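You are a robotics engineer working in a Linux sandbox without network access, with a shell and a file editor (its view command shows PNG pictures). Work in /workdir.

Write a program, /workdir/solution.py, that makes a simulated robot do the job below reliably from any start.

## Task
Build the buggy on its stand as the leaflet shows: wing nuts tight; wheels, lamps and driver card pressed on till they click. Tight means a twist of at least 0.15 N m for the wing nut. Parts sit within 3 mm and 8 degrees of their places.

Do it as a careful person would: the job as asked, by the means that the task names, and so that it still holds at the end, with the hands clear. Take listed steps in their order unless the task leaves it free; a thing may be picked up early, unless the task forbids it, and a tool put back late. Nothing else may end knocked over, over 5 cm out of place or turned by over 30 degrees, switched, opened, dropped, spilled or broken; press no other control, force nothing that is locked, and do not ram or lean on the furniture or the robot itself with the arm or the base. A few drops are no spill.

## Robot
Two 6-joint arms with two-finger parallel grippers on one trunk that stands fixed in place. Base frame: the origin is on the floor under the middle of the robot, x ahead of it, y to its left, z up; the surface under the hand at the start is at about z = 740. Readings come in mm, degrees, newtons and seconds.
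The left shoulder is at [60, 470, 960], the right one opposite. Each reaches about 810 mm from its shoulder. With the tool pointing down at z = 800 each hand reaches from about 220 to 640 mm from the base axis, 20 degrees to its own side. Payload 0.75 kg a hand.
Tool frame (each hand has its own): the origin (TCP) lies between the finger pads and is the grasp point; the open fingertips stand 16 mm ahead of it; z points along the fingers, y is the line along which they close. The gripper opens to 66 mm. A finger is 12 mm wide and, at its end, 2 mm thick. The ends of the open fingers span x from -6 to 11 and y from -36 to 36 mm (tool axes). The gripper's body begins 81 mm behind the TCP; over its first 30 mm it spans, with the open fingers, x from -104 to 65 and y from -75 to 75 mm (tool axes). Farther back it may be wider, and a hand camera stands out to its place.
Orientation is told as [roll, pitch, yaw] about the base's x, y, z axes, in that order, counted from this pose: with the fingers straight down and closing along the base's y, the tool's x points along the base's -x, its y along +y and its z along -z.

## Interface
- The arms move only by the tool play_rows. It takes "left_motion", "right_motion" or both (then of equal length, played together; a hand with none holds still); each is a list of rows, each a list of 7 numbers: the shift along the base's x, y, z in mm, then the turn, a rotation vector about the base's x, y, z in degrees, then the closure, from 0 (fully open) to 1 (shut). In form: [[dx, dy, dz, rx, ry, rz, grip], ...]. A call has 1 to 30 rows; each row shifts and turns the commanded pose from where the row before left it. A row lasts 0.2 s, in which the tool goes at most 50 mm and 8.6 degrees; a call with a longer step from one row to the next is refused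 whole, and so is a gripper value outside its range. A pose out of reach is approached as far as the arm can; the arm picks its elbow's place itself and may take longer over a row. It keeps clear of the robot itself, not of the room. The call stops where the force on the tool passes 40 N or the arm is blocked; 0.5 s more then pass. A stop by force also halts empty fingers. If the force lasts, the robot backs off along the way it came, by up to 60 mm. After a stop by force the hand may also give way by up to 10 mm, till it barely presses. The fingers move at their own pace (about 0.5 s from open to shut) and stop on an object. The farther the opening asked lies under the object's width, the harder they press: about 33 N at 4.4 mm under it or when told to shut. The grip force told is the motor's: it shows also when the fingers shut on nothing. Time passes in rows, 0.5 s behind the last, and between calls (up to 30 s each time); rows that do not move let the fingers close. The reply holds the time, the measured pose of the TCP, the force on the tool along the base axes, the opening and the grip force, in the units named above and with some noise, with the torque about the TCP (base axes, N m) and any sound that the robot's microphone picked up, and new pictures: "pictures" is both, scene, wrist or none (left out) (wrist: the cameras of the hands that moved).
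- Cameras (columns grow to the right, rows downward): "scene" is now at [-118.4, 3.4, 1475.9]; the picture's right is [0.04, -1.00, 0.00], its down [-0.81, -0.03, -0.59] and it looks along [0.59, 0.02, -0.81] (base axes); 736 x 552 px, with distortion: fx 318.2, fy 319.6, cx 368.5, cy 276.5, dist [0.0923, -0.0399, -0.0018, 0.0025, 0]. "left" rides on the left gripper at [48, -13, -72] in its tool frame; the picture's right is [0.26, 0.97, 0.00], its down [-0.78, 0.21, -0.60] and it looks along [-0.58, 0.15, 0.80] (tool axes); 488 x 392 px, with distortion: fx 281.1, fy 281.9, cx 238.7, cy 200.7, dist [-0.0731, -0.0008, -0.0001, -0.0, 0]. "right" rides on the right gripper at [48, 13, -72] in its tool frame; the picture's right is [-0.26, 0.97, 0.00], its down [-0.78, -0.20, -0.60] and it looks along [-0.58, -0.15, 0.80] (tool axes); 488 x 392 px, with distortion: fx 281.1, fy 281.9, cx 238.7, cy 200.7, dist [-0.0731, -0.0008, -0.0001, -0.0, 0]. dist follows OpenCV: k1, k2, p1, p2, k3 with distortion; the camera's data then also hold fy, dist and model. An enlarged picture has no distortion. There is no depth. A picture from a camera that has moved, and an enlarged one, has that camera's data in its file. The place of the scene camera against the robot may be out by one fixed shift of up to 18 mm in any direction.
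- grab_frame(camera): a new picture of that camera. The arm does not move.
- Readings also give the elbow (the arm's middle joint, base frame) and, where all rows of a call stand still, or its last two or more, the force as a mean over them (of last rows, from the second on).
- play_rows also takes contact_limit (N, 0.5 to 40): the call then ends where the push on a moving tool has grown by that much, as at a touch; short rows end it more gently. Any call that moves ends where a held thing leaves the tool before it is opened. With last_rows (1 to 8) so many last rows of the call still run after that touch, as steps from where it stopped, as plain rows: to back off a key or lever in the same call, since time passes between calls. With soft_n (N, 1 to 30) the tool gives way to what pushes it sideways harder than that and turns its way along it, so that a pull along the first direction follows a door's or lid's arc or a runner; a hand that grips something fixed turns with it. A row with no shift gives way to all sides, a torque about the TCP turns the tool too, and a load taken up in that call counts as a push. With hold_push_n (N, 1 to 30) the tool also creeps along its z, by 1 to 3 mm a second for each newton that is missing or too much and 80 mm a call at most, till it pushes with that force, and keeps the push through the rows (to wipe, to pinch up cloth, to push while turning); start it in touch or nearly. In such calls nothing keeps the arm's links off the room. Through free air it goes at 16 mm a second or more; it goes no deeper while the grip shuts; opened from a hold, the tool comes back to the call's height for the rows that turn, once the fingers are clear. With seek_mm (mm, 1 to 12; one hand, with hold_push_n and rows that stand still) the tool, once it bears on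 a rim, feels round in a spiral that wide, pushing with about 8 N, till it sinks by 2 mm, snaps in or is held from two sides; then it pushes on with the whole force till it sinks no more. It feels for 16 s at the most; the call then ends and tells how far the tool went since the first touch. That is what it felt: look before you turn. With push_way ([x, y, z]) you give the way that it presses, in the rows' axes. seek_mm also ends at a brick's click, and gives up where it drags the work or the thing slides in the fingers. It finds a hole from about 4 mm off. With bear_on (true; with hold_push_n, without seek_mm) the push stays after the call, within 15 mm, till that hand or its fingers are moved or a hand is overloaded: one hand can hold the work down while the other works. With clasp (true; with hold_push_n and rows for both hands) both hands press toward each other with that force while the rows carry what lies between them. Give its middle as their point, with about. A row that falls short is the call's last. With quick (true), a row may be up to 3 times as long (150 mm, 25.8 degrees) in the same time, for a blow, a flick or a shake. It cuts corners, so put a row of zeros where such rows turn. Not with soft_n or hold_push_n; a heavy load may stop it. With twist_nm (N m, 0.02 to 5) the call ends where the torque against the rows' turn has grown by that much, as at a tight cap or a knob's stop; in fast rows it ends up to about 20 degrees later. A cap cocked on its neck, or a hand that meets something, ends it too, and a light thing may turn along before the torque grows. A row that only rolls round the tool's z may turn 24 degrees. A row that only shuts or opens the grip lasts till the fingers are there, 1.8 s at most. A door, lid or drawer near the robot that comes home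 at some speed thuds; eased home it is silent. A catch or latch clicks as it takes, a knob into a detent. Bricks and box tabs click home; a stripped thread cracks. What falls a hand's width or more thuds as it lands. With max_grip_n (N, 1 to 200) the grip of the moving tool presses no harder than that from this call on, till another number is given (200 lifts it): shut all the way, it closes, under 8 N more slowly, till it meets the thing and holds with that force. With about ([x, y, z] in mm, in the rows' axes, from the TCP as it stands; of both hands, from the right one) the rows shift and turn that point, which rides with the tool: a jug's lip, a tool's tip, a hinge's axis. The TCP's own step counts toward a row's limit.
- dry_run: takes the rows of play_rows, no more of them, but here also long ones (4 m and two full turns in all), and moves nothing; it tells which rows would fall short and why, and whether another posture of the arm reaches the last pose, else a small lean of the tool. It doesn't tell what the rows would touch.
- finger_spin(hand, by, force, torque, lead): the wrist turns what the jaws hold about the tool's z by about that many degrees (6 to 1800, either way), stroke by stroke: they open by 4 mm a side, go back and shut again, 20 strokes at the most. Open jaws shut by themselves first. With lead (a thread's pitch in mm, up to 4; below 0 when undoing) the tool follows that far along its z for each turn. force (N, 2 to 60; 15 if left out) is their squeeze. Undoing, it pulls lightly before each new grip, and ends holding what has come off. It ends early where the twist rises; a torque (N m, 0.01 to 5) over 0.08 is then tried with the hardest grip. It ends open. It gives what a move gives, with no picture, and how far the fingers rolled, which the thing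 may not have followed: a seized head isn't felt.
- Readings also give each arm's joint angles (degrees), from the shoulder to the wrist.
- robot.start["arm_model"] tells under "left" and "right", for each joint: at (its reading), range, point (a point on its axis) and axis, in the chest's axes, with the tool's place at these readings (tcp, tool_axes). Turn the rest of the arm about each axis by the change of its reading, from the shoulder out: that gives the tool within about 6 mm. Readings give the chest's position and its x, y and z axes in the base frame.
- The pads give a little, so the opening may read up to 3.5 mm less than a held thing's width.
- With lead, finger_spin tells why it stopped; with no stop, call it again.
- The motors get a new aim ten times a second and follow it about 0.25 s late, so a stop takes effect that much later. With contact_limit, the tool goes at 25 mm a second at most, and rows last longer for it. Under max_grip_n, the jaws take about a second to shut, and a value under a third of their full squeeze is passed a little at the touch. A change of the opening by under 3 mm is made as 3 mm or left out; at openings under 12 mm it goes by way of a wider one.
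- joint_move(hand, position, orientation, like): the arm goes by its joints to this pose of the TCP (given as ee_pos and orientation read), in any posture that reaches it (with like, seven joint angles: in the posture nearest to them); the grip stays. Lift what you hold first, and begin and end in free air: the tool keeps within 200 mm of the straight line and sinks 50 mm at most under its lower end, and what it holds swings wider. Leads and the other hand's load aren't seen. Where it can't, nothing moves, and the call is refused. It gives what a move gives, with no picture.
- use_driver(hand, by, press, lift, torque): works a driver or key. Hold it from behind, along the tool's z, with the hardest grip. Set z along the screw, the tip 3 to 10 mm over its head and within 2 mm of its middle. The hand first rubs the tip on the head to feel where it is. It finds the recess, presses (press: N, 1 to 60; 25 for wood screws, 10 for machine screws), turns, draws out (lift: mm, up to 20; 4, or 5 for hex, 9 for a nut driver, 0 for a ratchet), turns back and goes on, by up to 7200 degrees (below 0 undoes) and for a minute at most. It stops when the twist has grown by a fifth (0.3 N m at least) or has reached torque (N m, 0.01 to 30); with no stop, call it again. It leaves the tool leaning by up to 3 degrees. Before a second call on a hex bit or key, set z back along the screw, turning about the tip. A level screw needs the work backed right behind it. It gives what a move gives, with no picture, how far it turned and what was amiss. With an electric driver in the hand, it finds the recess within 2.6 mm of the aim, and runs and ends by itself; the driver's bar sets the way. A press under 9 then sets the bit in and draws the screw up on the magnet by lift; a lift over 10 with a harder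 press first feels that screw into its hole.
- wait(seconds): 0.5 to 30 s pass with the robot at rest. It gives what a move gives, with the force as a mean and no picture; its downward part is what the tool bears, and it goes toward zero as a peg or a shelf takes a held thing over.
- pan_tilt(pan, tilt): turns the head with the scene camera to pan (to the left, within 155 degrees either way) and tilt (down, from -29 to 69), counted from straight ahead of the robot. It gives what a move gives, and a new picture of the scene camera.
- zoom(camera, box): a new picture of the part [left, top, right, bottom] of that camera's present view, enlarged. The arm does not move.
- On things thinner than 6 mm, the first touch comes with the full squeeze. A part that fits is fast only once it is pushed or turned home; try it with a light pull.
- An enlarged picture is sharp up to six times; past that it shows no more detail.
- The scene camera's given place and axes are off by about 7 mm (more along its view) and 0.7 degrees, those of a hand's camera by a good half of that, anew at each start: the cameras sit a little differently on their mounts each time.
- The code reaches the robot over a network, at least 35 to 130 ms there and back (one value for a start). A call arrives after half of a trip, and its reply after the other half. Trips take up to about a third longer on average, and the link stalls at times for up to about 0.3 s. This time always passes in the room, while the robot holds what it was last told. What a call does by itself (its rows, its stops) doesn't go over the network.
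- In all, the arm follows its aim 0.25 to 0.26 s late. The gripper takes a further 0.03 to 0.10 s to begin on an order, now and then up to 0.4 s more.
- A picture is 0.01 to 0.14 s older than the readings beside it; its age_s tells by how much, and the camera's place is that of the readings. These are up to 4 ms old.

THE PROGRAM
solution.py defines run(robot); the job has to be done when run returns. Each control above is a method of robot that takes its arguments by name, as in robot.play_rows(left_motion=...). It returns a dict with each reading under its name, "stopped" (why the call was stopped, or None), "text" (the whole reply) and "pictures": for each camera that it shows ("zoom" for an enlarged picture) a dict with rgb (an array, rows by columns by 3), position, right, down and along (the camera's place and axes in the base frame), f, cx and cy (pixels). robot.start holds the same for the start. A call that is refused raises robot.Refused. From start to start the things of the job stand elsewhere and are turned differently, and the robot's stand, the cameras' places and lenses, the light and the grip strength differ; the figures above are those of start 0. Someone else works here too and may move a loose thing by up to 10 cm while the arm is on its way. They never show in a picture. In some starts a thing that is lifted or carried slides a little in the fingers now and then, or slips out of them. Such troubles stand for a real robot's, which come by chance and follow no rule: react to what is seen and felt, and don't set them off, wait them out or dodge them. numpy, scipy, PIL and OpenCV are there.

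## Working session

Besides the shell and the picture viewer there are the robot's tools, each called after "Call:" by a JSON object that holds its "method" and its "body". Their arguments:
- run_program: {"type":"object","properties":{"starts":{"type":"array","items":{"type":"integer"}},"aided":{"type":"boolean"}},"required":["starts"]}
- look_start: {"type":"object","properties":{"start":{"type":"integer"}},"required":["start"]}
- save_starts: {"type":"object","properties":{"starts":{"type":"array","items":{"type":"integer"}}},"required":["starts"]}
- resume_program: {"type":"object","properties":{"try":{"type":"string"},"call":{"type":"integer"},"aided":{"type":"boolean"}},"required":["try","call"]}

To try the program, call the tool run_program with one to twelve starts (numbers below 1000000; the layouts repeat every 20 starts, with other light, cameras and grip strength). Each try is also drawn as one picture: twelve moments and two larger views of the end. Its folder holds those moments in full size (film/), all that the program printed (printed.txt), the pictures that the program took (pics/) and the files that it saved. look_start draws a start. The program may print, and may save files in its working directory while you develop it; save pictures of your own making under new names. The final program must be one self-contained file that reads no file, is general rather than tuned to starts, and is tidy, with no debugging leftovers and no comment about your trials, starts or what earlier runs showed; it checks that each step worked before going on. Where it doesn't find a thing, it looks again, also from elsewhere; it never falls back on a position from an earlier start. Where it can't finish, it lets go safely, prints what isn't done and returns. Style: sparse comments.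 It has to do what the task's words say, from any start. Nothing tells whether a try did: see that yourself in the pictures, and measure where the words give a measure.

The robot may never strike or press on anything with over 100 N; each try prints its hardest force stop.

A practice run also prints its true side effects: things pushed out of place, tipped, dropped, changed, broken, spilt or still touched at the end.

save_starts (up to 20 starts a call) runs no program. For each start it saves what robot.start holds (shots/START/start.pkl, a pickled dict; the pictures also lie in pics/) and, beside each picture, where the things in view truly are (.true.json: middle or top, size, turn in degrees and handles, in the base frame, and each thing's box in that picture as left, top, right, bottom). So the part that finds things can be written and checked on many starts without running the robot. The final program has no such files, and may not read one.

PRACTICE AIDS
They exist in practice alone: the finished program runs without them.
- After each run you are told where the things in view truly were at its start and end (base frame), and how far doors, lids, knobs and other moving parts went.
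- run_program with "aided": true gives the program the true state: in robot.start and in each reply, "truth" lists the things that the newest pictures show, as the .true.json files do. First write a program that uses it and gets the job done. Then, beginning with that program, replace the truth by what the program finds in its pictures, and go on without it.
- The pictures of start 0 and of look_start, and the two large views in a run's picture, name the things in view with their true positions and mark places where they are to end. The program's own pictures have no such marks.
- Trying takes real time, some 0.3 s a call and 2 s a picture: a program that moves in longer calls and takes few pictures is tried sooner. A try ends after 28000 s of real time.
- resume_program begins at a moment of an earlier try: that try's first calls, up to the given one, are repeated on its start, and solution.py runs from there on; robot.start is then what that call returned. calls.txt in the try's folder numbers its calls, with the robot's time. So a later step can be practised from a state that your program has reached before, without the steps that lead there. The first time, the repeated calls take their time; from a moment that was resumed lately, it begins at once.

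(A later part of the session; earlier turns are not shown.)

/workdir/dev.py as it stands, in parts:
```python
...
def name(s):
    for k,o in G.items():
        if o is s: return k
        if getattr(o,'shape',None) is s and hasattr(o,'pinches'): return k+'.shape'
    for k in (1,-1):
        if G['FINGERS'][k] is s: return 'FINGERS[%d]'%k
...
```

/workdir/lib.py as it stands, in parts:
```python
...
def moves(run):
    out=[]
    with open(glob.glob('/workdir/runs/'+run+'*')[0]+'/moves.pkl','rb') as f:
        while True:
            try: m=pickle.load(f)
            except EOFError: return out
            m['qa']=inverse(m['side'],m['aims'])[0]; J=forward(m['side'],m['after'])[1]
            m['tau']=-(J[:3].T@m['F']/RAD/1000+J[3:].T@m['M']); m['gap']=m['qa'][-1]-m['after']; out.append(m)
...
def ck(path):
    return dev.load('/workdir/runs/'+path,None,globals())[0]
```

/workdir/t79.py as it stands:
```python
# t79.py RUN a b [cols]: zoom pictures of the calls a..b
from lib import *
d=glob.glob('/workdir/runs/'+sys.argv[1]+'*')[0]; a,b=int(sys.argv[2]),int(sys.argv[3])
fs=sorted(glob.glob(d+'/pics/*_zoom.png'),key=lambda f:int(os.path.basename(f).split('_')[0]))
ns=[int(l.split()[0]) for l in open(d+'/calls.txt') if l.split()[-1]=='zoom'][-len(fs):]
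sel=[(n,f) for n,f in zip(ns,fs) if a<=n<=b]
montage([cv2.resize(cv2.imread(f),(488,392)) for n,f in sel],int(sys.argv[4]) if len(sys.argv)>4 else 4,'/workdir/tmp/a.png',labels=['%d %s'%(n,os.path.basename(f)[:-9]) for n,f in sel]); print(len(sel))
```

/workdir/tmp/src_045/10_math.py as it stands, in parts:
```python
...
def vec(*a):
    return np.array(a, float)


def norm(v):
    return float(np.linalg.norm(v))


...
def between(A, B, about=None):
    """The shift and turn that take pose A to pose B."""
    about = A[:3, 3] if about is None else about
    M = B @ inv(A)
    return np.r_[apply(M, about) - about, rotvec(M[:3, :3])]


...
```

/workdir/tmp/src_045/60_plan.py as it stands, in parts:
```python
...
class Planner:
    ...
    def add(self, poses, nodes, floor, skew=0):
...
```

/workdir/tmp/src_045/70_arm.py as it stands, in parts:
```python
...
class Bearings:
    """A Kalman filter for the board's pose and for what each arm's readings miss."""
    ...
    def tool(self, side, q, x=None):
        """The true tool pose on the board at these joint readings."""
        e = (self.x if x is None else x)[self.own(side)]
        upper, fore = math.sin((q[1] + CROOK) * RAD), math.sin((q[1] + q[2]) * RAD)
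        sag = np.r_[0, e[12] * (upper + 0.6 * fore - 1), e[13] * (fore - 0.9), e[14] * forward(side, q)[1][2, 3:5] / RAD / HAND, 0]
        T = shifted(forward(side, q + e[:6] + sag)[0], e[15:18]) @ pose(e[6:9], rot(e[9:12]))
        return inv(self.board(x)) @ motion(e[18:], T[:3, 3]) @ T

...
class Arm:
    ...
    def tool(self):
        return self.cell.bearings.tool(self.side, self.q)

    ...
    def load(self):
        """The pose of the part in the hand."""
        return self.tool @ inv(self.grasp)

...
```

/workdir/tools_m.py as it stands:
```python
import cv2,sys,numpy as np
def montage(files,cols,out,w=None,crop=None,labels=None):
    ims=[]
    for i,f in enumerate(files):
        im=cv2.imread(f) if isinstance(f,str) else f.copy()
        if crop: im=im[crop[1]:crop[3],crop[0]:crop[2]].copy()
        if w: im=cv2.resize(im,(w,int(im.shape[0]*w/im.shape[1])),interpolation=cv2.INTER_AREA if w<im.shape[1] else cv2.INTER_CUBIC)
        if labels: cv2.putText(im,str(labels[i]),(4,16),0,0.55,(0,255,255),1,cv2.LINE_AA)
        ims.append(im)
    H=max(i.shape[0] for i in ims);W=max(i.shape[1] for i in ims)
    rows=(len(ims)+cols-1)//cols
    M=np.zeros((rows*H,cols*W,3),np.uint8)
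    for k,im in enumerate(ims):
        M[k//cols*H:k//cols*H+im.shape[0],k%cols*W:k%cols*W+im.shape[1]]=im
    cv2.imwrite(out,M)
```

```bash
cd /workdir; ./r t79.py 045_start50 82 106 4; grep " look " runs/045_start54/log.txt | awk '$NF>1' | cut -c1-160;  grep " look " runs/045_start52/log.txt | awk '$NF>1' | cut -c1-160; grep -E "SLID|TROUBLE" runs/045_start50/log.txt runs/045_start54/log.txt| cut -c1-200
```

```text
13
284 429s look left [0.5 -0.1 0.1 0.0 0.1 -0.0] [0.3 0.3 0.3 0.1 0.1 0.1] 0.42 205.41 2
316 472s look left [1.4 0.9 0.3 0.1 0.1 -0.1] [0.6 0.7 0.6 0.2 0.2 0.2] 0.43 240.73 10
328 482s look left [-0.3 0.2 -0.1 0.1 0.1 -0.0] [0.4 0.4 0.4 0.1 0.1 0.1] 0.45 280.63 5
866 1330s look right [-2.6 0.7 0.1 0.1 0.7 0.5] [0.7 0.7 0.7 0.2 0.2 0.2] 0.39 243.95 10
869 1333s look right [-0.4 0.8 0.3 0.0 0.0 -0.0] [0.4 0.4 0.4 0.1 0.1 0.1] 0.41 223.74 10
873 1335s look right [0.0 0.1 0.2 0.1 -0.0 -0.0] [0.3 0.3 0.3 0.1 0.1 0.1] 0.38 218.20 10
876 1337s look right [-0.4 0.0 0.2 -0.0 0.1 -0.0] [0.3 0.3 0.3 0.1 0.1 0.1] 0.39 224.11 10
884 1344s look right [-0.3 -0.4 0.1 -0.0 0.1 0.1] [0.4 0.4 0.4 0.1 0.1 0.1] 0.42 248.53 10
899 1367s look right [-0.7 0.8 -0.6 0.0 0.3 0.1] [0.6 0.6 0.6 0.2 0.2 0.2] 0.38 202.36 10
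902 1369s look right [-0.4 0.7 0.3 0.1 -0.0 -0.1] [0.3 0.3 0.3 0.1 0.1 0.1] 0.41 179.35 10
906 1372s look right [-0.3 0.3 0.3 -0.0 0.0 0.0] [0.3 0.3 0.3 0.1 0.1 0.1] 0.36 164.72 10
909 1374s look right [-0.1 0.0 0.2 0.1 0.1 -0.0] [0.3 0.3 0.3 0.1 0.1 0.1] 0.42 169.76 10
921 1384s look right [0.0 -0.0 -0.2 -0.1 0.1 0.0] [0.4 0.4 0.4 0.1 0.1 0.1] 0.44 193.09 10
681 1009s look right [0.2 0.1 -0.1 0.0 -0.1 0.0] [0.4 0.4 0.4 0.1 0.1 0.1] 0.38 465.43 10
runs/045_start50/log.txt:75 115s BOARD SLID [-67.7 2.3 0.1 0.0 0.0 0.0]
runs/045_start50/log.txt:80 121s BOARD SLID [0.3 3.2 -0.3 -0.0 0.0 1.7]
runs/045_start50/log.txt:231 329s TROUBLE the clamp bar is not where it was
runs/045_start50/log.txt:250 387s TROUBLE the clamp bar is not where it was
runs/045_start50/log.txt:388 601s TROUBLE the fingers do not get round the rear wing nut
runs/045_start50/log.txt:441 680s TROUBLE the fingers do not get round the rear wing nut
runs/045_start50/log.txt:498 759s TROUBLE the fingers do not get round the rear wing nut
runs/045_start50/log.txt:536 816s TROUBLE the fingers do not get round the rear wing nut
runs/045_start50/log.txt:579 876s TROUBLE the fingers do not get round the rear wing nut
runs/045_start50/log.txt:660 1022s TROUBLE the fingers do not get round the rear wing nut
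runs/045_start50/log.txt:734 1139s TROUBLE the fingers do not get round the rear wing nut
runs/045_start50/log.txt:751 1163s BOARD SLID [65.6 -12.6 -0.3 0.0 0.0 0.0]
runs/045_start50/log.txt:756 1169s BOARD SLID [-0.3 3.4 0.5 0.0 -0.1 0.6]
runs/045_start54/log.txt:73 120s TROUBLE the bumper is not where it was
runs/045_start54/log.txt:108 192s BOARD SLID [-123.2 2.1 0.7 0.0 0.0 0.0]
runs/045_start54/log.txt:113 198s BOARD SLID [1.5 5.2 -0.8 -0.0 0.0 2.8]
runs/045_start54/log.txt:1023 1532s BOARD SLID [120.9 -14.4 -0.9 0.0 0.0 0.0]
runs/045_start54/log.txt:1028 1538s BOARD SLID [-7.5 29.8 1.3 0.0 -0.1 4.4]
```

View /workdir/tmp/a.png

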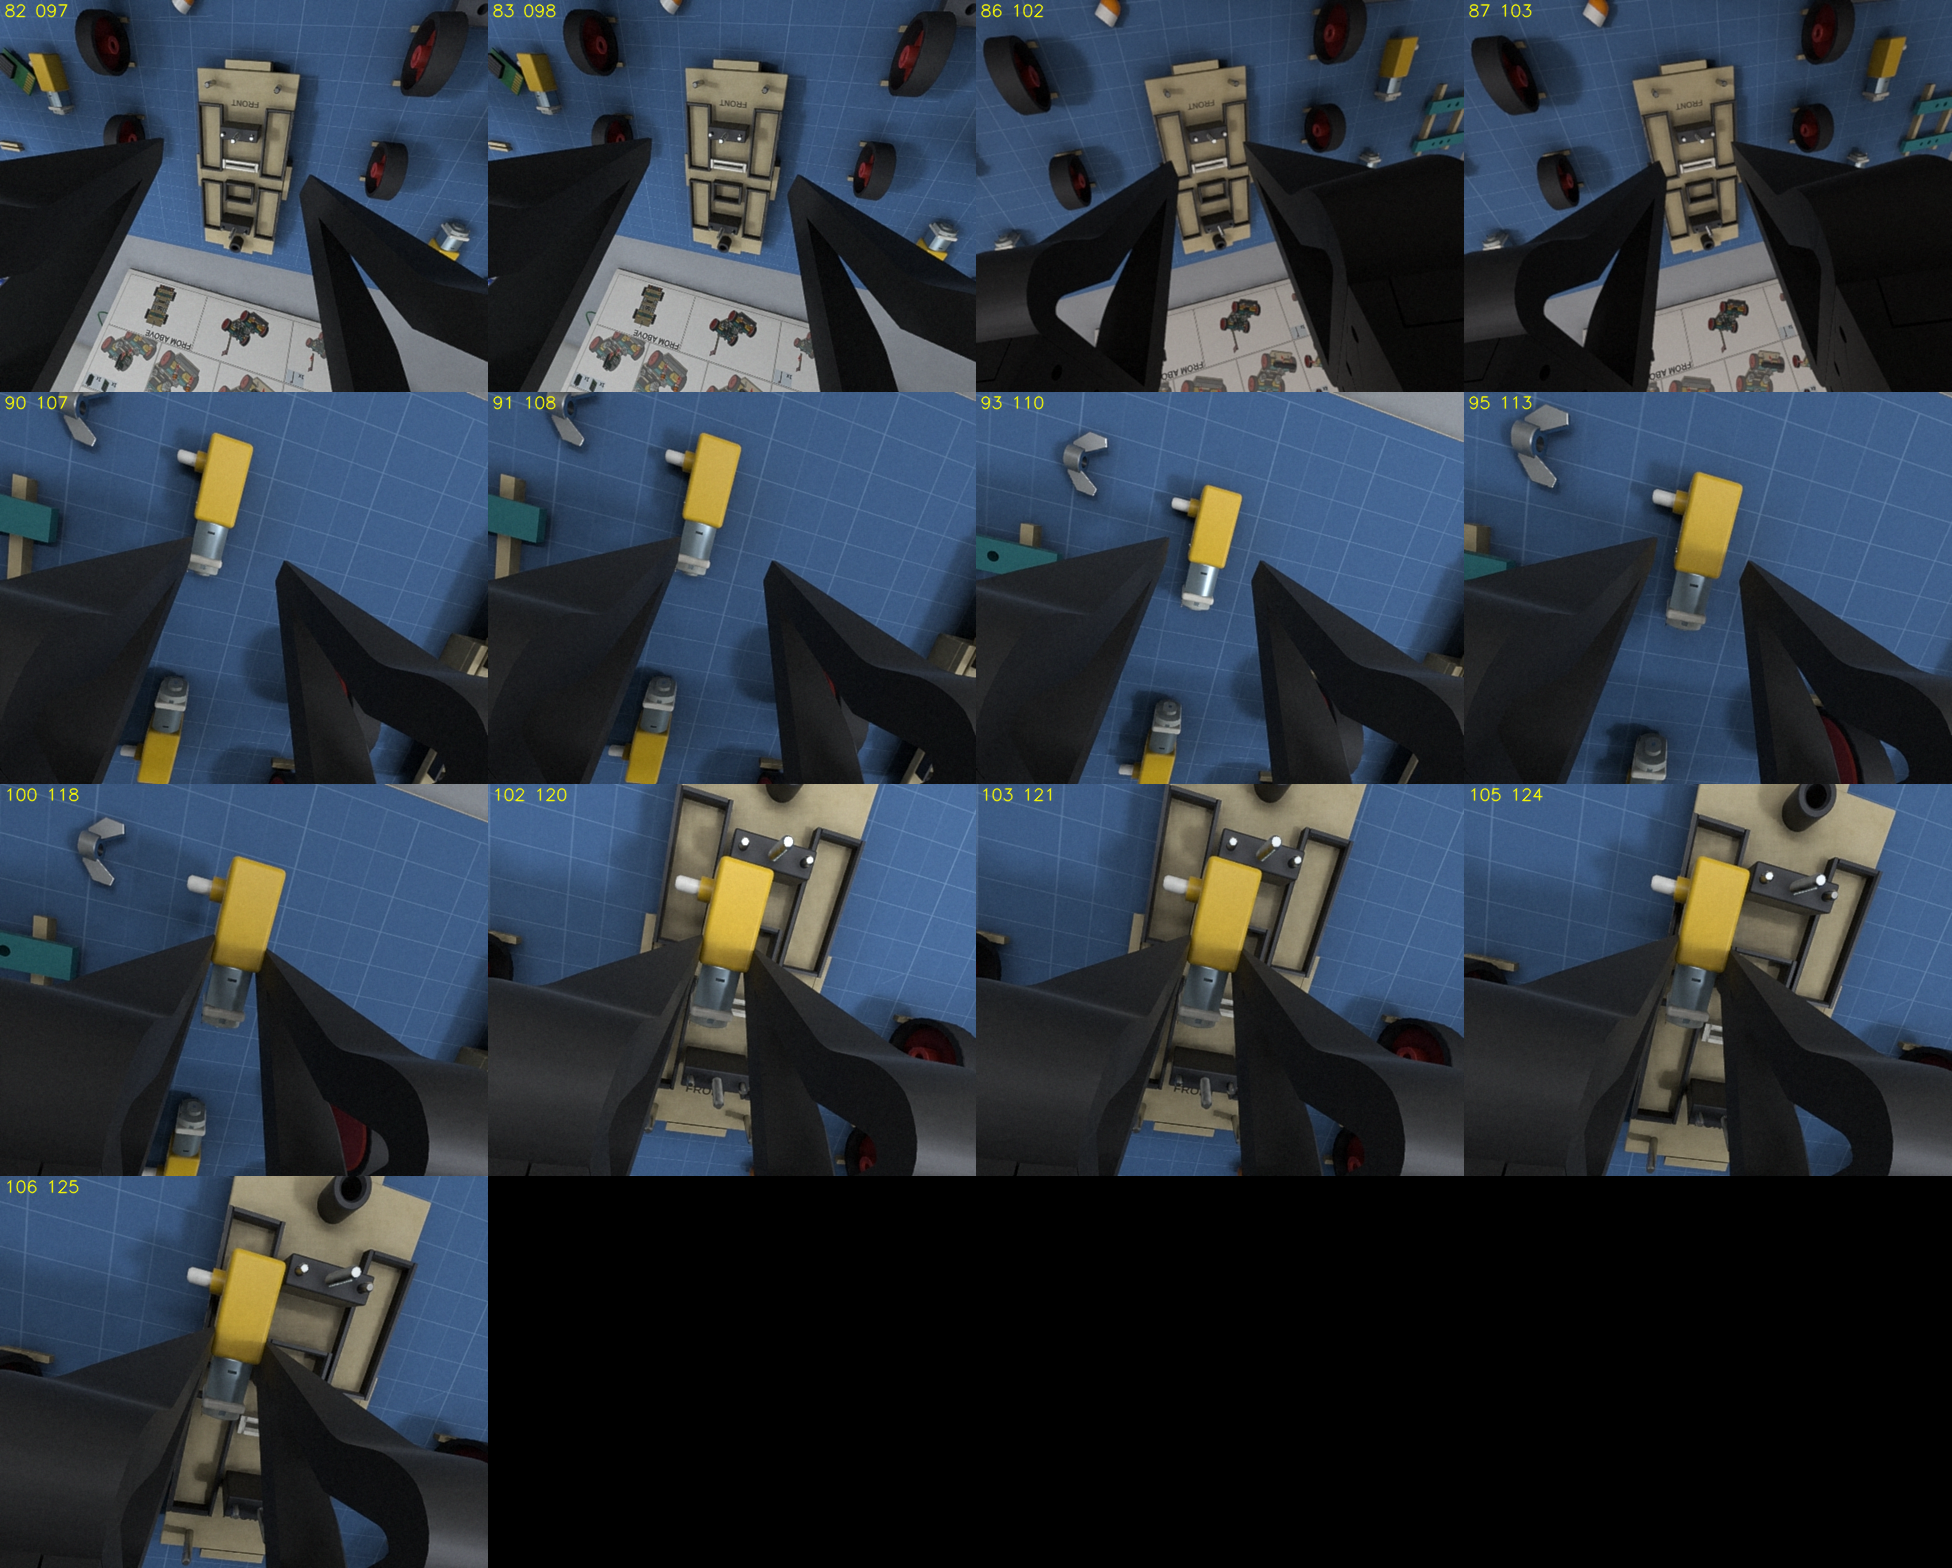

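```bash
cd /workdir; sed -n 1,54p runs/045_start50/log.txt | grep -vE " part " | cut -c1-200; cat t86.py; cat dev.py
```

```text
8 9s survey [('motor', 0.82), ('motor', 0.81), ('motor', 0.81), ('_', 0.81), ('motor', 0.79), ('wheel', 0.77), ('wheel', 0.76), ('wheel', 0.72), ('wheel', 0.7), ('_', 0.65), ('_', 0.59), ('clamp bar',
9 26s key right_mean force [3.13, 0.72, 0.46]
16 29s mount left [-0.3 -0.7 -5.0 0.2 -0.2 0.3] 0.94
16 29s    one [0.0 -0.0 -0.0 -0.0 0.0 -0.0] 0.94 1339.00
16 29s    one [0.0 -0.0 0.0 0.0 0.0 0.0] 0.94 1339.00
16 29s    one [0.0 -0.0 -0.0 -0.0 0.0 -0.0] 0.94 1339.00
16 29s    one [-0.0 0.0 -0.0 -0.0 -0.0 -0.0] 0.94 1339.00
24 33s mount right [-2.6 -1.2 5.7 0.3 -0.4 -0.3] 0.93
24 33s    one [0.0 0.0 0.0 0.0 0.0 0.0] 0.93 1044.00
24 33s    one [-0.0 0.0 0.0 0.0 -0.0 0.0] 0.93 1044.00
24 33s    one [-0.0 -0.0 -0.0 0.0 -0.0 0.0] 0.93 1045.00
24 33s    one [-0.0 0.0 0.0 0.0 -0.0 0.0] 0.93 1047.00
26 38s look right [-10.4 9.8 -3.0 -1.1 -1.9 -2.2] [15.3 14.3 15.5 3.0 3.0 3.0] 0.61 388.46 0
27 38s look right [-0.1 -0.0 -0.0 -0.0 0.0 -0.0] [0.7 0.5 0.5 0.1 0.2 0.1] 0.62 386.66 0
30 47s look left [2.2 -3.9 4.9 -0.5 1.5 2.6] [13.4 11.6 15.2 3.1 2.8 3.0] 0.62 393.02 0
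31 47s look left [0.4 -0.6 0.2 -0.3 -0.1 0.0] [0.6 0.6 0.5 0.1 0.1 0.1] 0.61 393.95 0
31 47s CHECKPOINT start real 85
31 47s leg lamp right 0.15 True lean 0.59 open 30.00 [0.0 0.0 1.0]
34 56s look right [0.4 4.9 3.6 -1.3 1.0 0.4] [4.9 5.1 2.1 0.9 0.9 0.4] 0.68 171.62 0
36 58s look right [-0.2 0.3 -0.5 0.1 -0.1 0.0] [0.7 0.7 0.7 0.2 0.2 0.1] 0.76 146.12 0
38 60s pinch off [0.3 0.3 -0.2 -0.1 -0.1 -0.2]
39 61s width 12.60 14.00
41 62s look right [0.3 0.0 0.3 -0.0 0.1 0.0] [0.5 0.5 0.5 0.2 0.2 0.1] 0.69 146.09 0
41 62s load [5.1 -0.6 -1.3 0.1 1.2 0.1] 0.91 80.56 5.28
41 62s load [5.7 -0.3 -3.1 4.0 -0.3 -0.7] 0.91 85.21 6.55
43 68s look right [0.7 -0.2 0.6 0.3 0.8 -0.0] [1.6 2.2 0.8 0.3 0.4 0.2] 0.56 174.72 0
43 68s load [0.5 0.2 -0.2 0.3 2.9 -0.4] 0.65 95.00 1.06
43 68s load [0.7 0.2 -0.9 5.2 2.0 -2.0] 0.65 95.00 2.14
47 73s look right [-0.2 0.1 0.2 0.1 -0.1 -0.0] [0.5 0.5 0.4 0.2 0.2 0.1] 0.53 201.39 0
47 73s leg bumper left 0.00 True lean 0.98 open 34.00 [0.0 0.0 1.0]
50 82s look left [0.7 9.7 -0.2 -0.7 1.0 0.1] [4.8 4.1 2.5 0.9 0.9 0.4] 0.56 182.83 0
52 85s look left [0.3 0.0 -0.3 0.0 0.0 0.1] [0.5 0.6 0.6 0.2 0.2 0.1] 0.68 216.55 0
54 87s pinch off [0.4 -0.9 -0.0 -0.1 -0.4 -0.1]
55 88s width 16.80 18.00
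57 90s look left [-0.3 -0.0 0.2 0.0 0.0 -0.0] [0.5 0.5 0.5 0.1 0.2 0.1] 0.65 152.28 0
57 90s load [-0.6 -0.0 -0.4 -0.8 -0.4 0.6] 0.63 204.39 0.75
57 90s load [-0.5 -0.0 -0.4 -0.8 -0.4 0.7] 0.63 201.85 0.76
59 91s look left [0.1 -0.5 0.4 0.0 0.1 0.2] [0.5 0.7 0.5 0.1 0.2 0.1] 0.49 150.57 0
59 91s load [0.0 0.2 -0.2 -1.1 0.7 -0.3] 0.51 284.97 0.45
from lib import *
for r in sorted(glob.glob('/workdir/runs/03[6-9]*')+glob.glob('/workdir/runs/045*')):
    fs=sorted(glob.glob(r+'/ck_*'),key=lambda f:int(f.split('_')[-1][:-4]))
    c=ck(r.split('/')[-1]+'/'+fs[-1].split('/')[-1])
    for a in c.arms: print(r[-11:],a.name[0],c.bearings.x[c.bearings.own(a.side)][:18].round(1))
import os,pickle,time,json,atexit
import numpy as np,cv2
CFG=json.load(open('/workdir/cfg.json'))
UPTO=CFG.get('upto',99)
G=None; N=0; T=0; T0=time.time(); MOVES=[]; SN=0; LIVE=False
def fmt(a):
    if isinstance(a,(float,np.floating)): return '%.2f'%a
    if isinstance(a,np.ndarray): return '['+' '.join('%.1f'%x for x in a.ravel())+']'
    return str(a)
def note(*a):
    line='%d %.0fs '%(N,T)+' '.join(map(fmt,a))
    if LIVE: open('log.txt','a').write(line+'\n')
    else: print(line)
def count(r):
    global N,T
    N+=1
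    if r and 'time' in r:
        T=r['time']
        if r.get('stopped'): note('STOP',r['stopped'][:200])
        s=[v for k,v in r.items() if 'sound' in k or 'hear' in k or 'micro' in k]
        if s: note('SOUND',s)
        for k in r:
            if k not in KEYS: KEYS.add(k); note('key',k,str(r[k])[:80]) if len(KEYS)>26 else 0
KEYS=set()
def move(arm,before,piece,free,opt):
    pickle.dump(dict(n=N,side=arm.side,before=before,aims=np.array(piece),after=arm.q,free=free,opt=opt,lead=arm.play.lead(arm.q),band=arm.play.band.copy(),held=bool(arm.part),F=arm.force,M=arm.moment),open('moves.pkl','ab'))
def snap(v,movers,others,tag):
    if not LIVE or not CFG.get('snap',1): return
    os.makedirs('dbg',exist_ok=True)
    pickle.dump(dict(T=v.T,movers=[(name(s),T) for s,T in movers],others=[(name(s),T) for s,T in others],f=v.f,c=v.c,png=cv2.imencode('.jpg',v.rgb[...,::-1],[1,97])[1]),open('dbg/%04d_%s.pkl'%(N,tag),'wb'))
def name(s):
    for k,o in G.items():
        if o is s: return k
        if getattr(o,'shape',None) is s and hasattr(o,'pinches'): return k+'.shape'
    for k in (1,-1):
        if G['FINGERS'][k] is s: return 'FINGERS[%d]'%k
class P(pickle.Pickler):
    def persistent_id(s,o):
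        if o is s.robot: return 'robot'
        if isinstance(o,type) or type(o).__name__ in('Kind','Shape'):
            for k,v in G.items():
                if v is o and (not isinstance(o,type) or o.__module__==G['Cell'].__module__): return k
class U(pickle.Unpickler):
    def persistent_load(s,k): return s.robot if k=='robot' else G[k]
def checkpoint(cell,tag,**kw):
    cell.kw=kw
    r,cell.reply=cell.reply,None
    with open('ck_%d.pkl'%N,'wb') as f:
        p=P(f); p.robot=cell.robot; p.dump((cell,N))
    cell.reply=r
    note('CHECKPOINT',tag,'real %.0f'%(time.time()-T0))
def load(path,robot,g):
    global G; G=g
    u=U(open(path,'rb')); u.robot=robot
    cell,n=u.load()
    fresh=g['make_seats']()
    for s,f in zip(cell.seats,fresh):
        for k,v in f.__dict__.items():
            if k not in('part','fast') or not hasattr(s,k): setattr(s,k,v)
    for k,v in dict(rng=np.random.default_rng(0),table=np.eye(4),clicks=0,failures=[],ghosts=[],landmark=(cell.bearings.board(),cell.bearings.board())).items():
        if not hasattr(cell,k): setattr(cell,k,v)
    for p in cell.parts:
        if not hasattr(p,'sure'): p.sure=.7
    for a in cell.arms:
        if not hasattr(a,'braced'): a.braced=None
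        if not hasattr(a,'told'): a.told=a.closure
        if not hasattr(a,'taken'): a.taken=a.grasp
    return cell,n
def resume(robot,g):
    global G,N,LIVE,T,T0; G=g; LIVE=True; N=0; T0=time.time()
    if robot.start['time']<0.01: return None
    cell,N=load('/workdir/runs/'+[p for p in CFG['resume'].split(',') if os.getcwd().split('_start')[-1]==p.split('/')[0].split('_start')[-1]][0],robot,g); cell.reply=robot.start
    if 'left_ee_pos' in robot.start:
        for a in cell.arms: a.hear(robot.start)
    return cell

def seats(cell):
    if 'seats' in CFG: return [cell.seats[int(i)] for i in str(CFG['seats']).split(',')]
    return [s for s in cell.seats[:UPTO] if not getattr(s,'done',False)]

def run(robot,g):
    import traceback
    if 'plain' in CFG:
        resume(robot,g); return False
    cell=resume(robot,g); bad=[]
    def guard(f):
        def step():
            try: f()
            except g['Trouble']: raise
            except Exception as e:
                if not isinstance(e,(ValueError,TypeError,IndexError,AttributeError,NameError,KeyError,ZeroDivisionError,np.linalg.LinAlgError,cv2.error)): raise
                note('BUG',traceback.format_exc()[-900:]); print('BUG',repr(e)[:100]); raise g['Trouble']('bug')
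        return step
    if cell is None:
        cell=g['Cell'](robot)
        g['persist'](cell,guard(lambda:g['begin'](cell)),3)
    if not any(s.part for s in cell.seats):
        g['persist'](cell,guard(lambda:g['draw_near'](cell)),3); checkpoint(cell,'DONE near')
    for seat in seats(cell):
        t=T
        if time.time()-T0>CFG.get('cap',3000): note('CAP'); break
        if not g['persist'](cell,guard(lambda:g['fill'](cell,seat)),CFG.get('tries',4)):
            bad.append(seat.name); note('GIVEN UP',seat.name)
            try: g['clear_hands'](cell)
            except g['Trouble']: pass
        seat.done=True
        checkpoint(cell,'DONE %s took %.0f'%(seat.name,T-t))
        if len(bad)>=CFG.get('bad',1): break
    g['persist'](cell,guard(lambda:g['withdraw'](cell)),2)
    print('given up:',bad,'sim %.0f real %.0f'%(T,time.time()-T0)); return True
```

```bash
cd /workdir; cat src/83_board.py; cat src/45_hand.py | head -70
```

```text
# ---------------------------------------------------------------- the board

def handhold(cell, shift):
    """The arm and the stance with which to pinch the post in front of the stand, and carry it by that shift."""
    things, found = cell.obstacles(), []
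    for arm in cell.arms:
        for lean in range(22, 62, 4):
            for roll in (0, 180):
                R = about_y(-lean) @ DOWN @ about_z(roll)
                T = pose(vec(-86.2 - 5 * math.cos(lean * RAD), 0, 9) - R @ TIP, R)
                hold, end = stance(arm, T, 40, [], things, spare=HELD), shifted(T, shift)
                if hold and all(hand_room(U, 56, things[-1:], 0, 20) > 12 for U in (end, shifted(T, -X * 20))):
                    hold.back = unit(Z * 0.7 - X)
                    cost = hold.cost + float(strain(arm, T, HELD) + strain(arm, end, HELD)) + ((lean - 40) / 15) ** 2
                    found += [(cost, arm, hold)] * bool(np.isfinite(cost))
    if not found:
        raise Trouble('there is no way to take hold of the stand')
    return min(found, key=lambda f: f[0])[1:]


def haul(arm, shift):
    """Moves a hand that takes the board along. Returns how far it went."""
    start, opening = arm.tool, arm.opening
    arm.glide(shifted(start, shift * 0.03), shifted(start, shift), pace=4, free=False)
    for _ in range(4):
        short = (shift - (arm.tool - start)[:3, 3]) * (1, 1, 0)
        dev.note('slid', between(start, arm.tool), 'w', arm.opening, 'F', arm.force)  #dev
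        if short @ unit(shift) < 8 or arm.opening < opening - 4 or arm.creep(*np.outer(np.arange(1, 7) / 6, short), free=False):
            break
    arm.send([forward(arm.side, arm.q + arm.play.lead(arm.q))[0]], free=False)
    return (arm.tool - start)[:3, 3] * (1, 1, 0)


def pull(cell, shift):
    """Draws the board over the table."""
    arm, hold = handhold(cell, shift)
    dev.note('slide', shift, arm.name, hold.room, 'lean', angle(hold.T[:3, 2], -Z), hold.opening, hold.back)  #dev
    arm.closure = 1 - hold.opening / WIDE
    arm.travel(shifted(hold.T, hold.back * 28 + Z * 8))
    arm.look()
    arm.glide(shifted(hold.T, hold.back * 22), shifted(hold.T, hold.back * 9))
    arm.look()
    arm.glide(shifted(hold.T, hold.back * 1.5), pace=4)
    if arm.settle(hold.T, hold.back) < 4:
        arm.grip(0)
    dev.note('hold off', between(hold.T, arm.tool), 'w', arm.opening)  #dev
    gone = haul(arm, shift) if 35 < arm.opening < 43 else np.zeros(3)
    held = 35 < arm.opening < 43
    let_go(arm, hold)
    cell.slid(gone * held)
    if not held:
        raise Trouble('the stand was not held')


def wanted_shift(cell):
    """How the board has to slide for both arms to work at the rear of the chassis."""
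    x, y = apply(cell.arms[0].board @ ON_STAND, (55, 0, 0))[:2]
    aside = np.clip(np.clip(y, -110, 110) - y, -22 + cell.table[1, 3], 22 + cell.table[1, 3])
    off = min(abs(y + aside), 130)
    easy = 60 + min(math.sqrt(712 ** 2 - (470 + off) ** 2), math.sqrt(625 ** 2 - (470 - off) ** 2))
    return vec(np.clip(max(easy, 472) - x, cell.table[0, 3] - 140, 0), aside, 0)


def in_the_way(part):
    """Whether the board would push a part along, or might shed it, as it is drawn near."""
    x, y = part.centre[:2]
    points = apply(part.T, part.kind.shape.points)
    beside = abs(y) > MAT[1] and abs(points[:, 1]).min() < MAT[1] + 10 and x < 100
    ahead = x < 14 - MAT[0] or x < 0 and points[:, 2].min() < -2
    return not part.seat and (beside or ahead and abs(points[:, 1]).min() < MAT[1] + 10)


def draw_near(cell):
    """Draws the board toward the robot where the chassis is out of easy reach."""
    for _ in range(3):
        shift = wanted_shift(cell)
        if norm(shift) < 32:
            return
        for part in filter(in_the_way, cell.parts):
            leg = make_plan(cell, part, None)
            if leg or part.centre[0] < -MAT[0]:
                put_aside(cell, pick(cell, part, None, leg).arm)
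        pull(cell, shift)
        cell.survey()
        for arm in cell.arms:
            cell.orient(arm)
        cell.sweep()


def put_back(cell):
    """Pushes the board back to near where it lay."""
    for _ in range(3):
        shift = cell.table[:3, 3].copy()
        if norm(shift) < 32 or shift[0] < 12:
            return
        shift[1] = np.clip(shift[1], -0.35 * shift[0], 0.35 * shift[0])
        thumb = Thumb(cell, cell.arms, [vec(-92.5, 0, 8)], X)
        thumb.come()
        gone = haul(thumb.arm, shift)
        thumb.T = thumb.arm.tool
        thumb.leave()
        cell.slid(gone)
        cell.overview()
# ---------------------------------------------------------------- gripper and arm geometry

TIP = vec(4.2, 0, 16)
WIDE = 66.0
LENS, GAZE = vec(48, 0, -72), vec(-0.59, 0, 0.81)
UPPER, FORE, HAND, CROOK = math.hypot(59.55, 300), 300.0, 199.75, math.degrees(math.atan2(59.55, 300))
STIFFNESS = vec(1.38, 4.6, 4.0, 1.36, 0.645, 0.55)  # N m for a degree
LIMITS = np.array([[-175, 175], [-104, 70], [2, 178], [-175, 175], [10, 126], [-175, 175]], float)


def make_finger(s):
    blade = Solid([[(-0.9, 0, 16), (9.2, 0, 16), (9.2, s * 1.5, 16), (-0.9, s * 1.5, 16)],
                   [(-19.6, s * 5.2, -33), (18.4, s * 5.2, -33), (18.4, s * 23.5, -33), (-19.6, s * 23.5, -33)]], GRIPPER)
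    blade.smooth[:] = True
    bulge = [(-19.9, -33), (18.4, -33), (27, -40), (31, -48), (27, -57), (-24, -57), (-29, -48)]
    return Shape([blade, prism(bulge, s * 5, s * 29, GRIPPER, 'y', trust=0), box(-22, 21, s * 6, s * 28, -74, -57, GRIPPER, trust=0)])


FINGERS = {s: make_finger(s) for s in BOTH}
PALM = Shape([box(-22, 20, -75, 75, -102, -73, GRIPPER), box(-33, 20, -60, 60, -102, -90, GRIPPER),
              box(38, 68, -28, 28, -96, -66, GRIPPER), box(18, 60, -22, 22, -120, -90, GRIPPER),
              box(-38, 18, -20, 20, -134, -100, GRIPPER), box(-115, -38, -24, 24, -140, -93, GRIPPER),
              box(-28, 28, -36, 36, -230, -134, GRIPPER)])
FINGER_SKIN = np.concatenate([skin(s, gap) for s, gap in zip(FINGERS[1].solids, (3.5, 9, 12))])
PALM_SKIN = np.concatenate([skin(s, 14) for s in PALM.solids])


def hand_points(opening):
    one = FINGER_SKIN + Y * opening / 2
    return np.r_[one, one * (1, -1, 1), PALM_SKIN]


def hand_slack(points):
    """The farther from the fingertips, the less well a point's place is known."""
    return np.clip((10 - points[:, 2]) * 0.055, 0, 7)


def finger_things(T, opening):
    return [(FINGERS[s], T @ pose(s * Y * opening / 2)) for s in BOTH]


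def clearance(points, things, slack=0.0, enough=8.0):
    """The least distance from the points, less their slack, to the things; no more than `enough`."""
    least, reach = enough, enough + np.max(slack)
    slack = np.broadcast_to(slack, len(points))
    lo, hi = points.min(0) - reach, points.max(0) + reach
    for shape, T in things:
        c = apply(T, shape.centre)
        if norm(c - np.clip(c, lo, hi)) > shape.radius:
            continue
        P = (points - T[:3, 3]) @ T[:3, :3]
        near = ((P > shape.lo - reach) & (P < shape.hi + reach)).all(1)
        if not near.any():
            continue
        P, give = P[near], slack[near]
        for j in np.nonzero(((shape.los < P.max(0) + reach) & (shape.his > P.min(0) - reach)).all(1))[0]:
            s = shape.solids[j]
            least = min(least, ((P @ s.n.T - s.d).max(1) - give).min())
    return float(least)


def hand_room(T, opening, things, spare=1.0, enough=4.0):
    """How far the hand at T keeps from the things, with `spare` times its slack; no more than `enough`."""
    points, back = hand_points(opening), inv(T)
    least = clearance(apply(T, points), things, hand_slack(points) * spare, enough)
    thin = [np.c_[apply(back @ U, shape.spikes[:, :3]), shape.spikes[:, 3]] for shape, U in things if len(shape.spikes)]
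    if thin and least > 0:
        thin, hand = np.concatenate(thin), finger_things(np.eye(4), opening) + [(PALM, np.eye(4))]
        least = clearance(thin[:, :3], hand, thin[:, 3] + hand_slack(thin) * spare, least)
    return least
```

```bash
cd /workdir; cat > t87.py <<'EOF'
# batch fit of the arm model to the camera poses of the snapshots
from lib import *
from scipy.optimize import least_squares
run=sys.argv[1]; lo,hi=int(sys.argv[2]),int(sys.argv[3])
d=glob.glob('/workdir/runs/'+run+'*')[0]
fs=sorted(glob.glob(d+'/ck_*'),key=lambda f:int(f.split('_')[-1][:-4]))
f=[f for f in fs if int(f.split('_')[-1][:-4])>=lo][0]
c=ck(d.split('/')[-1]+'/'+os.path.basename(f)); B=c.bearings
M=moves(run); data=[]; seen=set()
for f in sorted(glob.glob(d+'/dbg/*.pkl')):
    n=int(os.path.basename(f)[:4]); tag=os.path.basename(f)[5:-4]
    if not lo<=n<=hi or tag=='survey' or n in seen: continue
    seen.add(n); T=pickle.load(open(f,'rb'))['T']; best=None
    for a in c.arms:
        ms=[m for m in M if m['n']<=n and m['side']==a.side]
        if not ms: continue
        q=ms[-1]['after']; e=norm(between(B.tool(a.side,q)@a.mount,T)[:3])
        if best is None or e<best[0]: best=e,a,q
    if best[0]<60: data.append((n,tag,best[1],best[2],T))
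sig=np.sqrt(np.diag(Bearings(np.eye(4)).P)); idx=np.r_[0:24,30:48]
def res(y,raw=False):
    x=np.zeros(54); x[idx]=y; R=[]
    for n,tag,a,q,T in data:
        r=between(B.tool(a.side,q,x)@a.mount,T)
        if not raw: r[:2]=(r[:2]+10)%20-10
        R.append(r)
    return np.array(R)
y=B.x[idx].copy()
print('start',y[6:24].round(1)); print('start',y[24:].round(1))
def F(y): return np.r_[(res(y)/vec(1,1,1,.25,.25,.25)).ravel(),y/sig[idx]]
def Frot(y): return np.r_[(res(y)[:,2:]/vec(1,.25,.25,.25)).ravel(),y/sig[idx]]
for k,f in enumerate((Frot,F)):
    y=least_squares(f,y,loss='soft_l1',max_nfev=12).x
    print('fit',y[:6].round(1)); print('L',y[6:24].round(1)); print('R',y[24:].round(1))
for (n,tag,a,q,T),r in zip(data,res(y,True)): print(n,tag,a.name[0],q.round(0),r.round(1))
EOF
time ./r t87.py 045_start50 82 345
```

```text
start [-1.8  0.5  0.3  1.6 -0.5  0.3 10.6 -7.4  1.8  0.2 -0.4 -0.5 -0.9 -0.6  0.1  0.5 -0.3  1.1]
start [ 0.7  0.5 -0.2 -2.7 -0.4  2.2  0.1  0.3  4.3 -0.2 -0.4  0.2 -0.1  0.1  0.1 -0.8  0.5 -0.3]
fit [-58.    0.2  -4.8  -0.5   0.1   0.3]
L [ 0.6  0.5 -0.8  1.9  0.5  0.9  0.1 -0.2  2.5  0.3 -0.5 -0.1  0.1 -0.5 -0.1  0.1 -0.   0.5]
R [-0.6  0.4 -0.2 -2.8 -0.5  3.2 -1.5 -0.4  2.3 -0.1 -0.4  0.1  0.1 -0.7 -0.  -0.1  0.1 -0.4]
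fit [-43.9  12.3  -3.3  -0.5   0.3 -32.9]
L [33.9  0.7 -0.9  2.   0.5  1.  -0.2 -0.2  0.8  0.3 -0.5 -0.   0.  -0.4 -0.1 -7.9 -7.6  0.7]
R [-30.1   0.5  -0.2  -3.2   0.1   6.8  -8.8   2.7  -0.1  -1.   -0.6   0.3  -0.5   1.6   0.1  -2.2  -0.9  -1.5]
91 part l [  41.   25.  110.  -33.   31. -113.] [240.2 319.9   0.    0.    0.1  -0. ]
93 part l [  38.   25.  109.  -30.   30. -120.] [240.2 320.1  -0.   -0.    0.1   0. ]
95 part l [  38.   29.  110.  -35.   26. -115.] [240.2 319.7  -0.2   0.    0.1   0. ]
100 held l [  38.   26.  110.  -32.   29. -119.] [240.  319.9   0.1   0.1   0.1   0. ]
103 ins l [  58.   47.   65.  -25.   58. -112.] [239.6 299.3  -0.1   0.    0.    0. ]
106 ins l [  57.   45.   71.  -27.   53. -110.] [219.4 299.4  -0.2  -0.1  -0.   -0.1]
116 ins l [  55.   49.   66.  -26.   55. -113.] [219.3 298.8  -0.    0.1  -0.2  -0. ]
118 ins l [  55.   49.   66.  -26.   54. -113.] [219.8 299.5  -0.2   0.1  -0.1   0. ]
121 placed l [  55.   47.   66.  -25.   57. -114.] [219.6 299.7   0.1   0.   -0.1   0.1]
124 part r [  39.   30.  104.  -38.   27. -112.] [-314.3   98.6    2.1   -0.7    0.3    0. ]
126 part r [  36.   27.  105.  -22.   31. -129.] [-315.5   98.7    1.2   -0.2    0.1   -0. ]
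128 part r [  36.   31.  105.  -25.   28. -126.] [-315.6   98.3    0.9   -0.2    0.2   -0.1]
132 held r [  36.   28.  105.  -22.   30. -129.] [-315.5   98.7    1.3   -0.2    0.1   -0. ]
135 ins r [  53.   53.   53.  -18.   63. -123.] [-282.2  121.2    0.2   -0.1   -0.     0.1]
137 ins r [  54.   49.   64.  -19.   55. -122.] [-283.7  121.3    0.3    0.    -0.1    0.1]
144 ins r [  54.   50.   62.  -19.   56. -122.] [-283.8  121.2   -0.1    0.1   -0.1    0.1]
146 ins r [  54.   50.   63.  -19.   55. -121.] [-284.   121.1   -0.1    0.1   -0.2    0.1]
149 placed r [  54.   47.   62.  -19.   58. -122.] [-283.4  121.5    1.     0.1    0.     0.2]
152 part l [ 39.  22. 111.   5.  54.  35.] [219.1 300.2  -0.3   0.   -0.   -0. ]
154 part l [ 38.  26. 111.   4.  50.  34.] [219.7 300.   -0.4  -0.   -0.    0. ]
159 held l [ 39.  23. 110.   4.  53.  35.] [219.4 300.2  -0.3  -0.1   0.    0. ]
161 ins l [52. 50. 56.  5. 80. 51.] [219.5 299.9  -0.2  -0.   -0.    0. ]
163 ins l [51. 50. 58.  6. 76. 50.] [219.6 299.8  -0.2  -0.   -0.1   0. ]
167 ins l [51. 51. 58.  6. 75. 50.] [219.5 299.7  -0.2   0.   -0.   -0. ]
169 ins l [51. 52. 58.  6. 75. 50.] [219.4 299.4  -0.3   0.1  -0.   -0. ]
172 placed l [51. 49. 57.  5. 78. 50.] [219.5 299.6  -0.    0.1  -0.    0. ]
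175 part r [ 36.  25. 105.   8.  57.  28.] [-312.2  120.3   -0.6    0.     0.    -0.1]
177 part r [ 37.  28. 106.   8.  53.  28.] [-312.7  120.    -0.6   -0.     0.1   -0.1]
182 held r [ 37.  25. 106.   8.  56.  29.] [-312.5  120.5   -0.8    0.     0.1   -0.1]
184 ins r [50. 51. 53. 10. 81. 43.] [-299.4  120.5   -0.5    0.2    0.1    0.1]
186 ins r [49. 52. 54. 11. 79. 42.] [-299.6  120.2   -0.6    0.3   -0.     0. ]
190 ins r [50. 53. 54. 11. 78. 42.] [-299.3  120.2   -0.5    0.3    0.1   -0.1]
192 ins r [49. 54. 54. 12. 78. 41.] [-299.3  119.6   -0.6    0.3    0.1   -0. ]
195 placed r [49. 52. 52. 11. 81. 42.] [-299.4  119.7   -0.3    0.3    0.1   -0. ]
198 part l [  6.  21. 119.  32.  42.  69.] [240.  300.9   0.1   0.1  -0.   -0.1]
200 part l [  5.  24. 112.  30.  49.  73.] [240.  300.7   0.1   0.1   0.   -0. ]
202 part l [  5.  28. 112.  32.  45.  69.] [240.1 300.9  -0.   -0.    0.   -0. ]
208 held l [  5.  25. 112.  31.  48.  72.] [240.2 300.9   0.1   0.   -0.   -0. ]
211 ins l [ 44.  44.  66.  18.  53. 125.] [220.  300.   -0.1   0.    0.1  -0.1]
213 ins l [ 43.  48.  62.  17.  54. 124.] [220.4 300.2  -0.1  -0.1  -0.   -0. ]
220 ins l [ 43.  49.  61.  17.  53. 124.] [220.5 300.3   0.1  -0.1  -0.   -0. ]
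222 ins l [ 43.  51.  62.  18.  52. 123.] [220.1 300.1  -0.   -0.1  -0.1  -0. ]
225 placed l [ 43.  49.  61.  17.  56. 124.] [220.2 300.3   0.1  -0.2   0.   -0. ]
228 part l [ 20.  18. 117.   6.  41. -75.] [180.2 299.8  -0.    0.2   0.    0. ]
231 part l [ 15.  10. 111.  -2.  59. -94.] [181.7 300.4  -0.2  -0.    0.4  -0. ]
239 sweep r [ 61.  13. 104.   3.  64.  47.] [-343.3  107.1    0.7    0.     0.2    0.2]
242 sweep r [ 22. -15. 138.   3.  58.   1.] [-322.8  103.9   -0.7   -0.2   -0.8   -0.1]
244 sweep r [ 11.  14. 102.   3.  64.  -1.] [-321.4   95.2   -0.5   -0.5   -0.7   -0.1]
246 sweep r [39. 34. 71.  4. 77. 46.] [-306.7   98.6   -0.5   -0.1    0.1    0.1]
248 part r [ 39.   8. 111.   3.  61.  48.] [-313.2  105.     0.3   -0.2    0.1   -0.2]
250 part r [ 21. -12. 143.   3.  50.  50.] [-323.1  111.5   -0.2   -0.2    0.1   -0.3]
257 sweep r [ 65.  15. 102.   3.  64.  47.] [-305.5  107.9    0.3   -0.1    0.2   -0. ]
259 sweep r [ 33. -22. 144.   3.  58.  53.] [-321.7  113.     0.3    0.     0.    -0.2]
261 sweep r [ 13.  13. 105.   3.  63.  47.] [-320.3  102.6    0.1   -0.1   -0.    -0.2]
263 sweep r [33. 34. 70.  3. 76. 46.] [-309.    97.4   -0.3   -0.1   -0.1    0. ]
265 part r [ 32.   9. 110.   4.  62.  48.] [-314.7  104.2    0.2   -0.2    0.1   -0.2]
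268 sweep r [50. 40. 62.  2. 63. 46.] [-299.2  119.3   -3.3   -0.8   -0.5   -0.2]
271 sweep l [ 67.   3. 117.  -1.  61.  49.] [217.4 301.2  -0.4  -0.1  -0.1  -0. ]
274 sweep l [ 31. -26. 146.  -2.  61.  55.] [216.4 300.8   0.1   0.   -0.1   0.2]
276 part l [ 15.   5. 113.  -2.  62.  49.] [218.8 301.1   0.2   0.   -0.1   0. ]
279 part l [ 22.  18. 118.   6.  42. -74.] [200.  299.7   0.    0.2  -0.   -0.1]
281 part l [ 18.  15. 123.   9.  39. -80.] [199.7 300.    0.1   0.1  -0.   -0. ]
283 part l [ 18.  20. 124.  10.  34. -82.] [199.8 299.8   0.    0.2  -0.1   0. ]
291 held l [ 18.  16. 124.   9.  38. -81.] [199.8 299.7   0.3   0.2  -0.1  -0. ]
294 ins l [ 55.  47.  58.   3.  70. -36.] [220.2 299.4   0.5   0.    0.1  -0. ]
296 ins l [ 56.  46.  63.   4.  66. -35.] [220.2 299.4   0.3   0.    0.1  -0. ]
301 ins l [ 56.  47.  63.   4.  65. -36.] [220.3 299.3   0.1   0.    0.1  -0.1]
303 ins l [ 56.  48.  64.   4.  63. -36.] [220.1 299.7   0.1   0.    0.2  -0.1]
306 placed l [ 55.  45.  63.   5.  66. -36.] [220.6 299.6   0.6   0.1   0.2  -0.1]
309 part l [ 33.  39.  86. -29.  72. 132.] [240.  299.9  -0.2   0.1   0.    0.1]
311 part l [ 34.  43.  80. -30.  74. 130.] [240.2 300.3  -0.2  -0.1   0.1   0.2]
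313 part l [ 34.  47.  78. -31.  73. 131.] [240.5 300.2  -0.2  -0.1   0.1   0.2]
318 held l [ 34.  45.  77. -30.  76. 130.] [240.5 300.3  -0.3  -0.1   0.1   0.2]
321 ins l [36. 44. 87. 83. 44. 60.] [220.7 299.6   1.4   0.3  -0.    0. ]
323 ins l [34. 48. 82. 81. 46. 62.] [221.1 300.2   1.    0.1   0.   -0.1]
326 ins l [34. 49. 81. 81. 46. 62.] [221.1 300.2   0.8   0.    0.   -0.1]
328 ins l [34. 49. 81. 82. 46. 61.] [220.9 300.3   0.7   0.    0.1  -0.1]
331 placed l [34. 46. 81. 79. 47. 65.] [221.1 300.1   0.9   0.1   0.1  -0.1]
334 nut l [47. 62. 28. -1. 80. 48.] [220.6 299.7  -0.5   0.   -0.1   0.1]
340 nut l [51. 60. 34. -3. 75. 68.] [220.2 299.   -0.9   0.2  -0.1   0.2]
real	0m13.398s
user	0m13.120s
sys	0m0.106s
```

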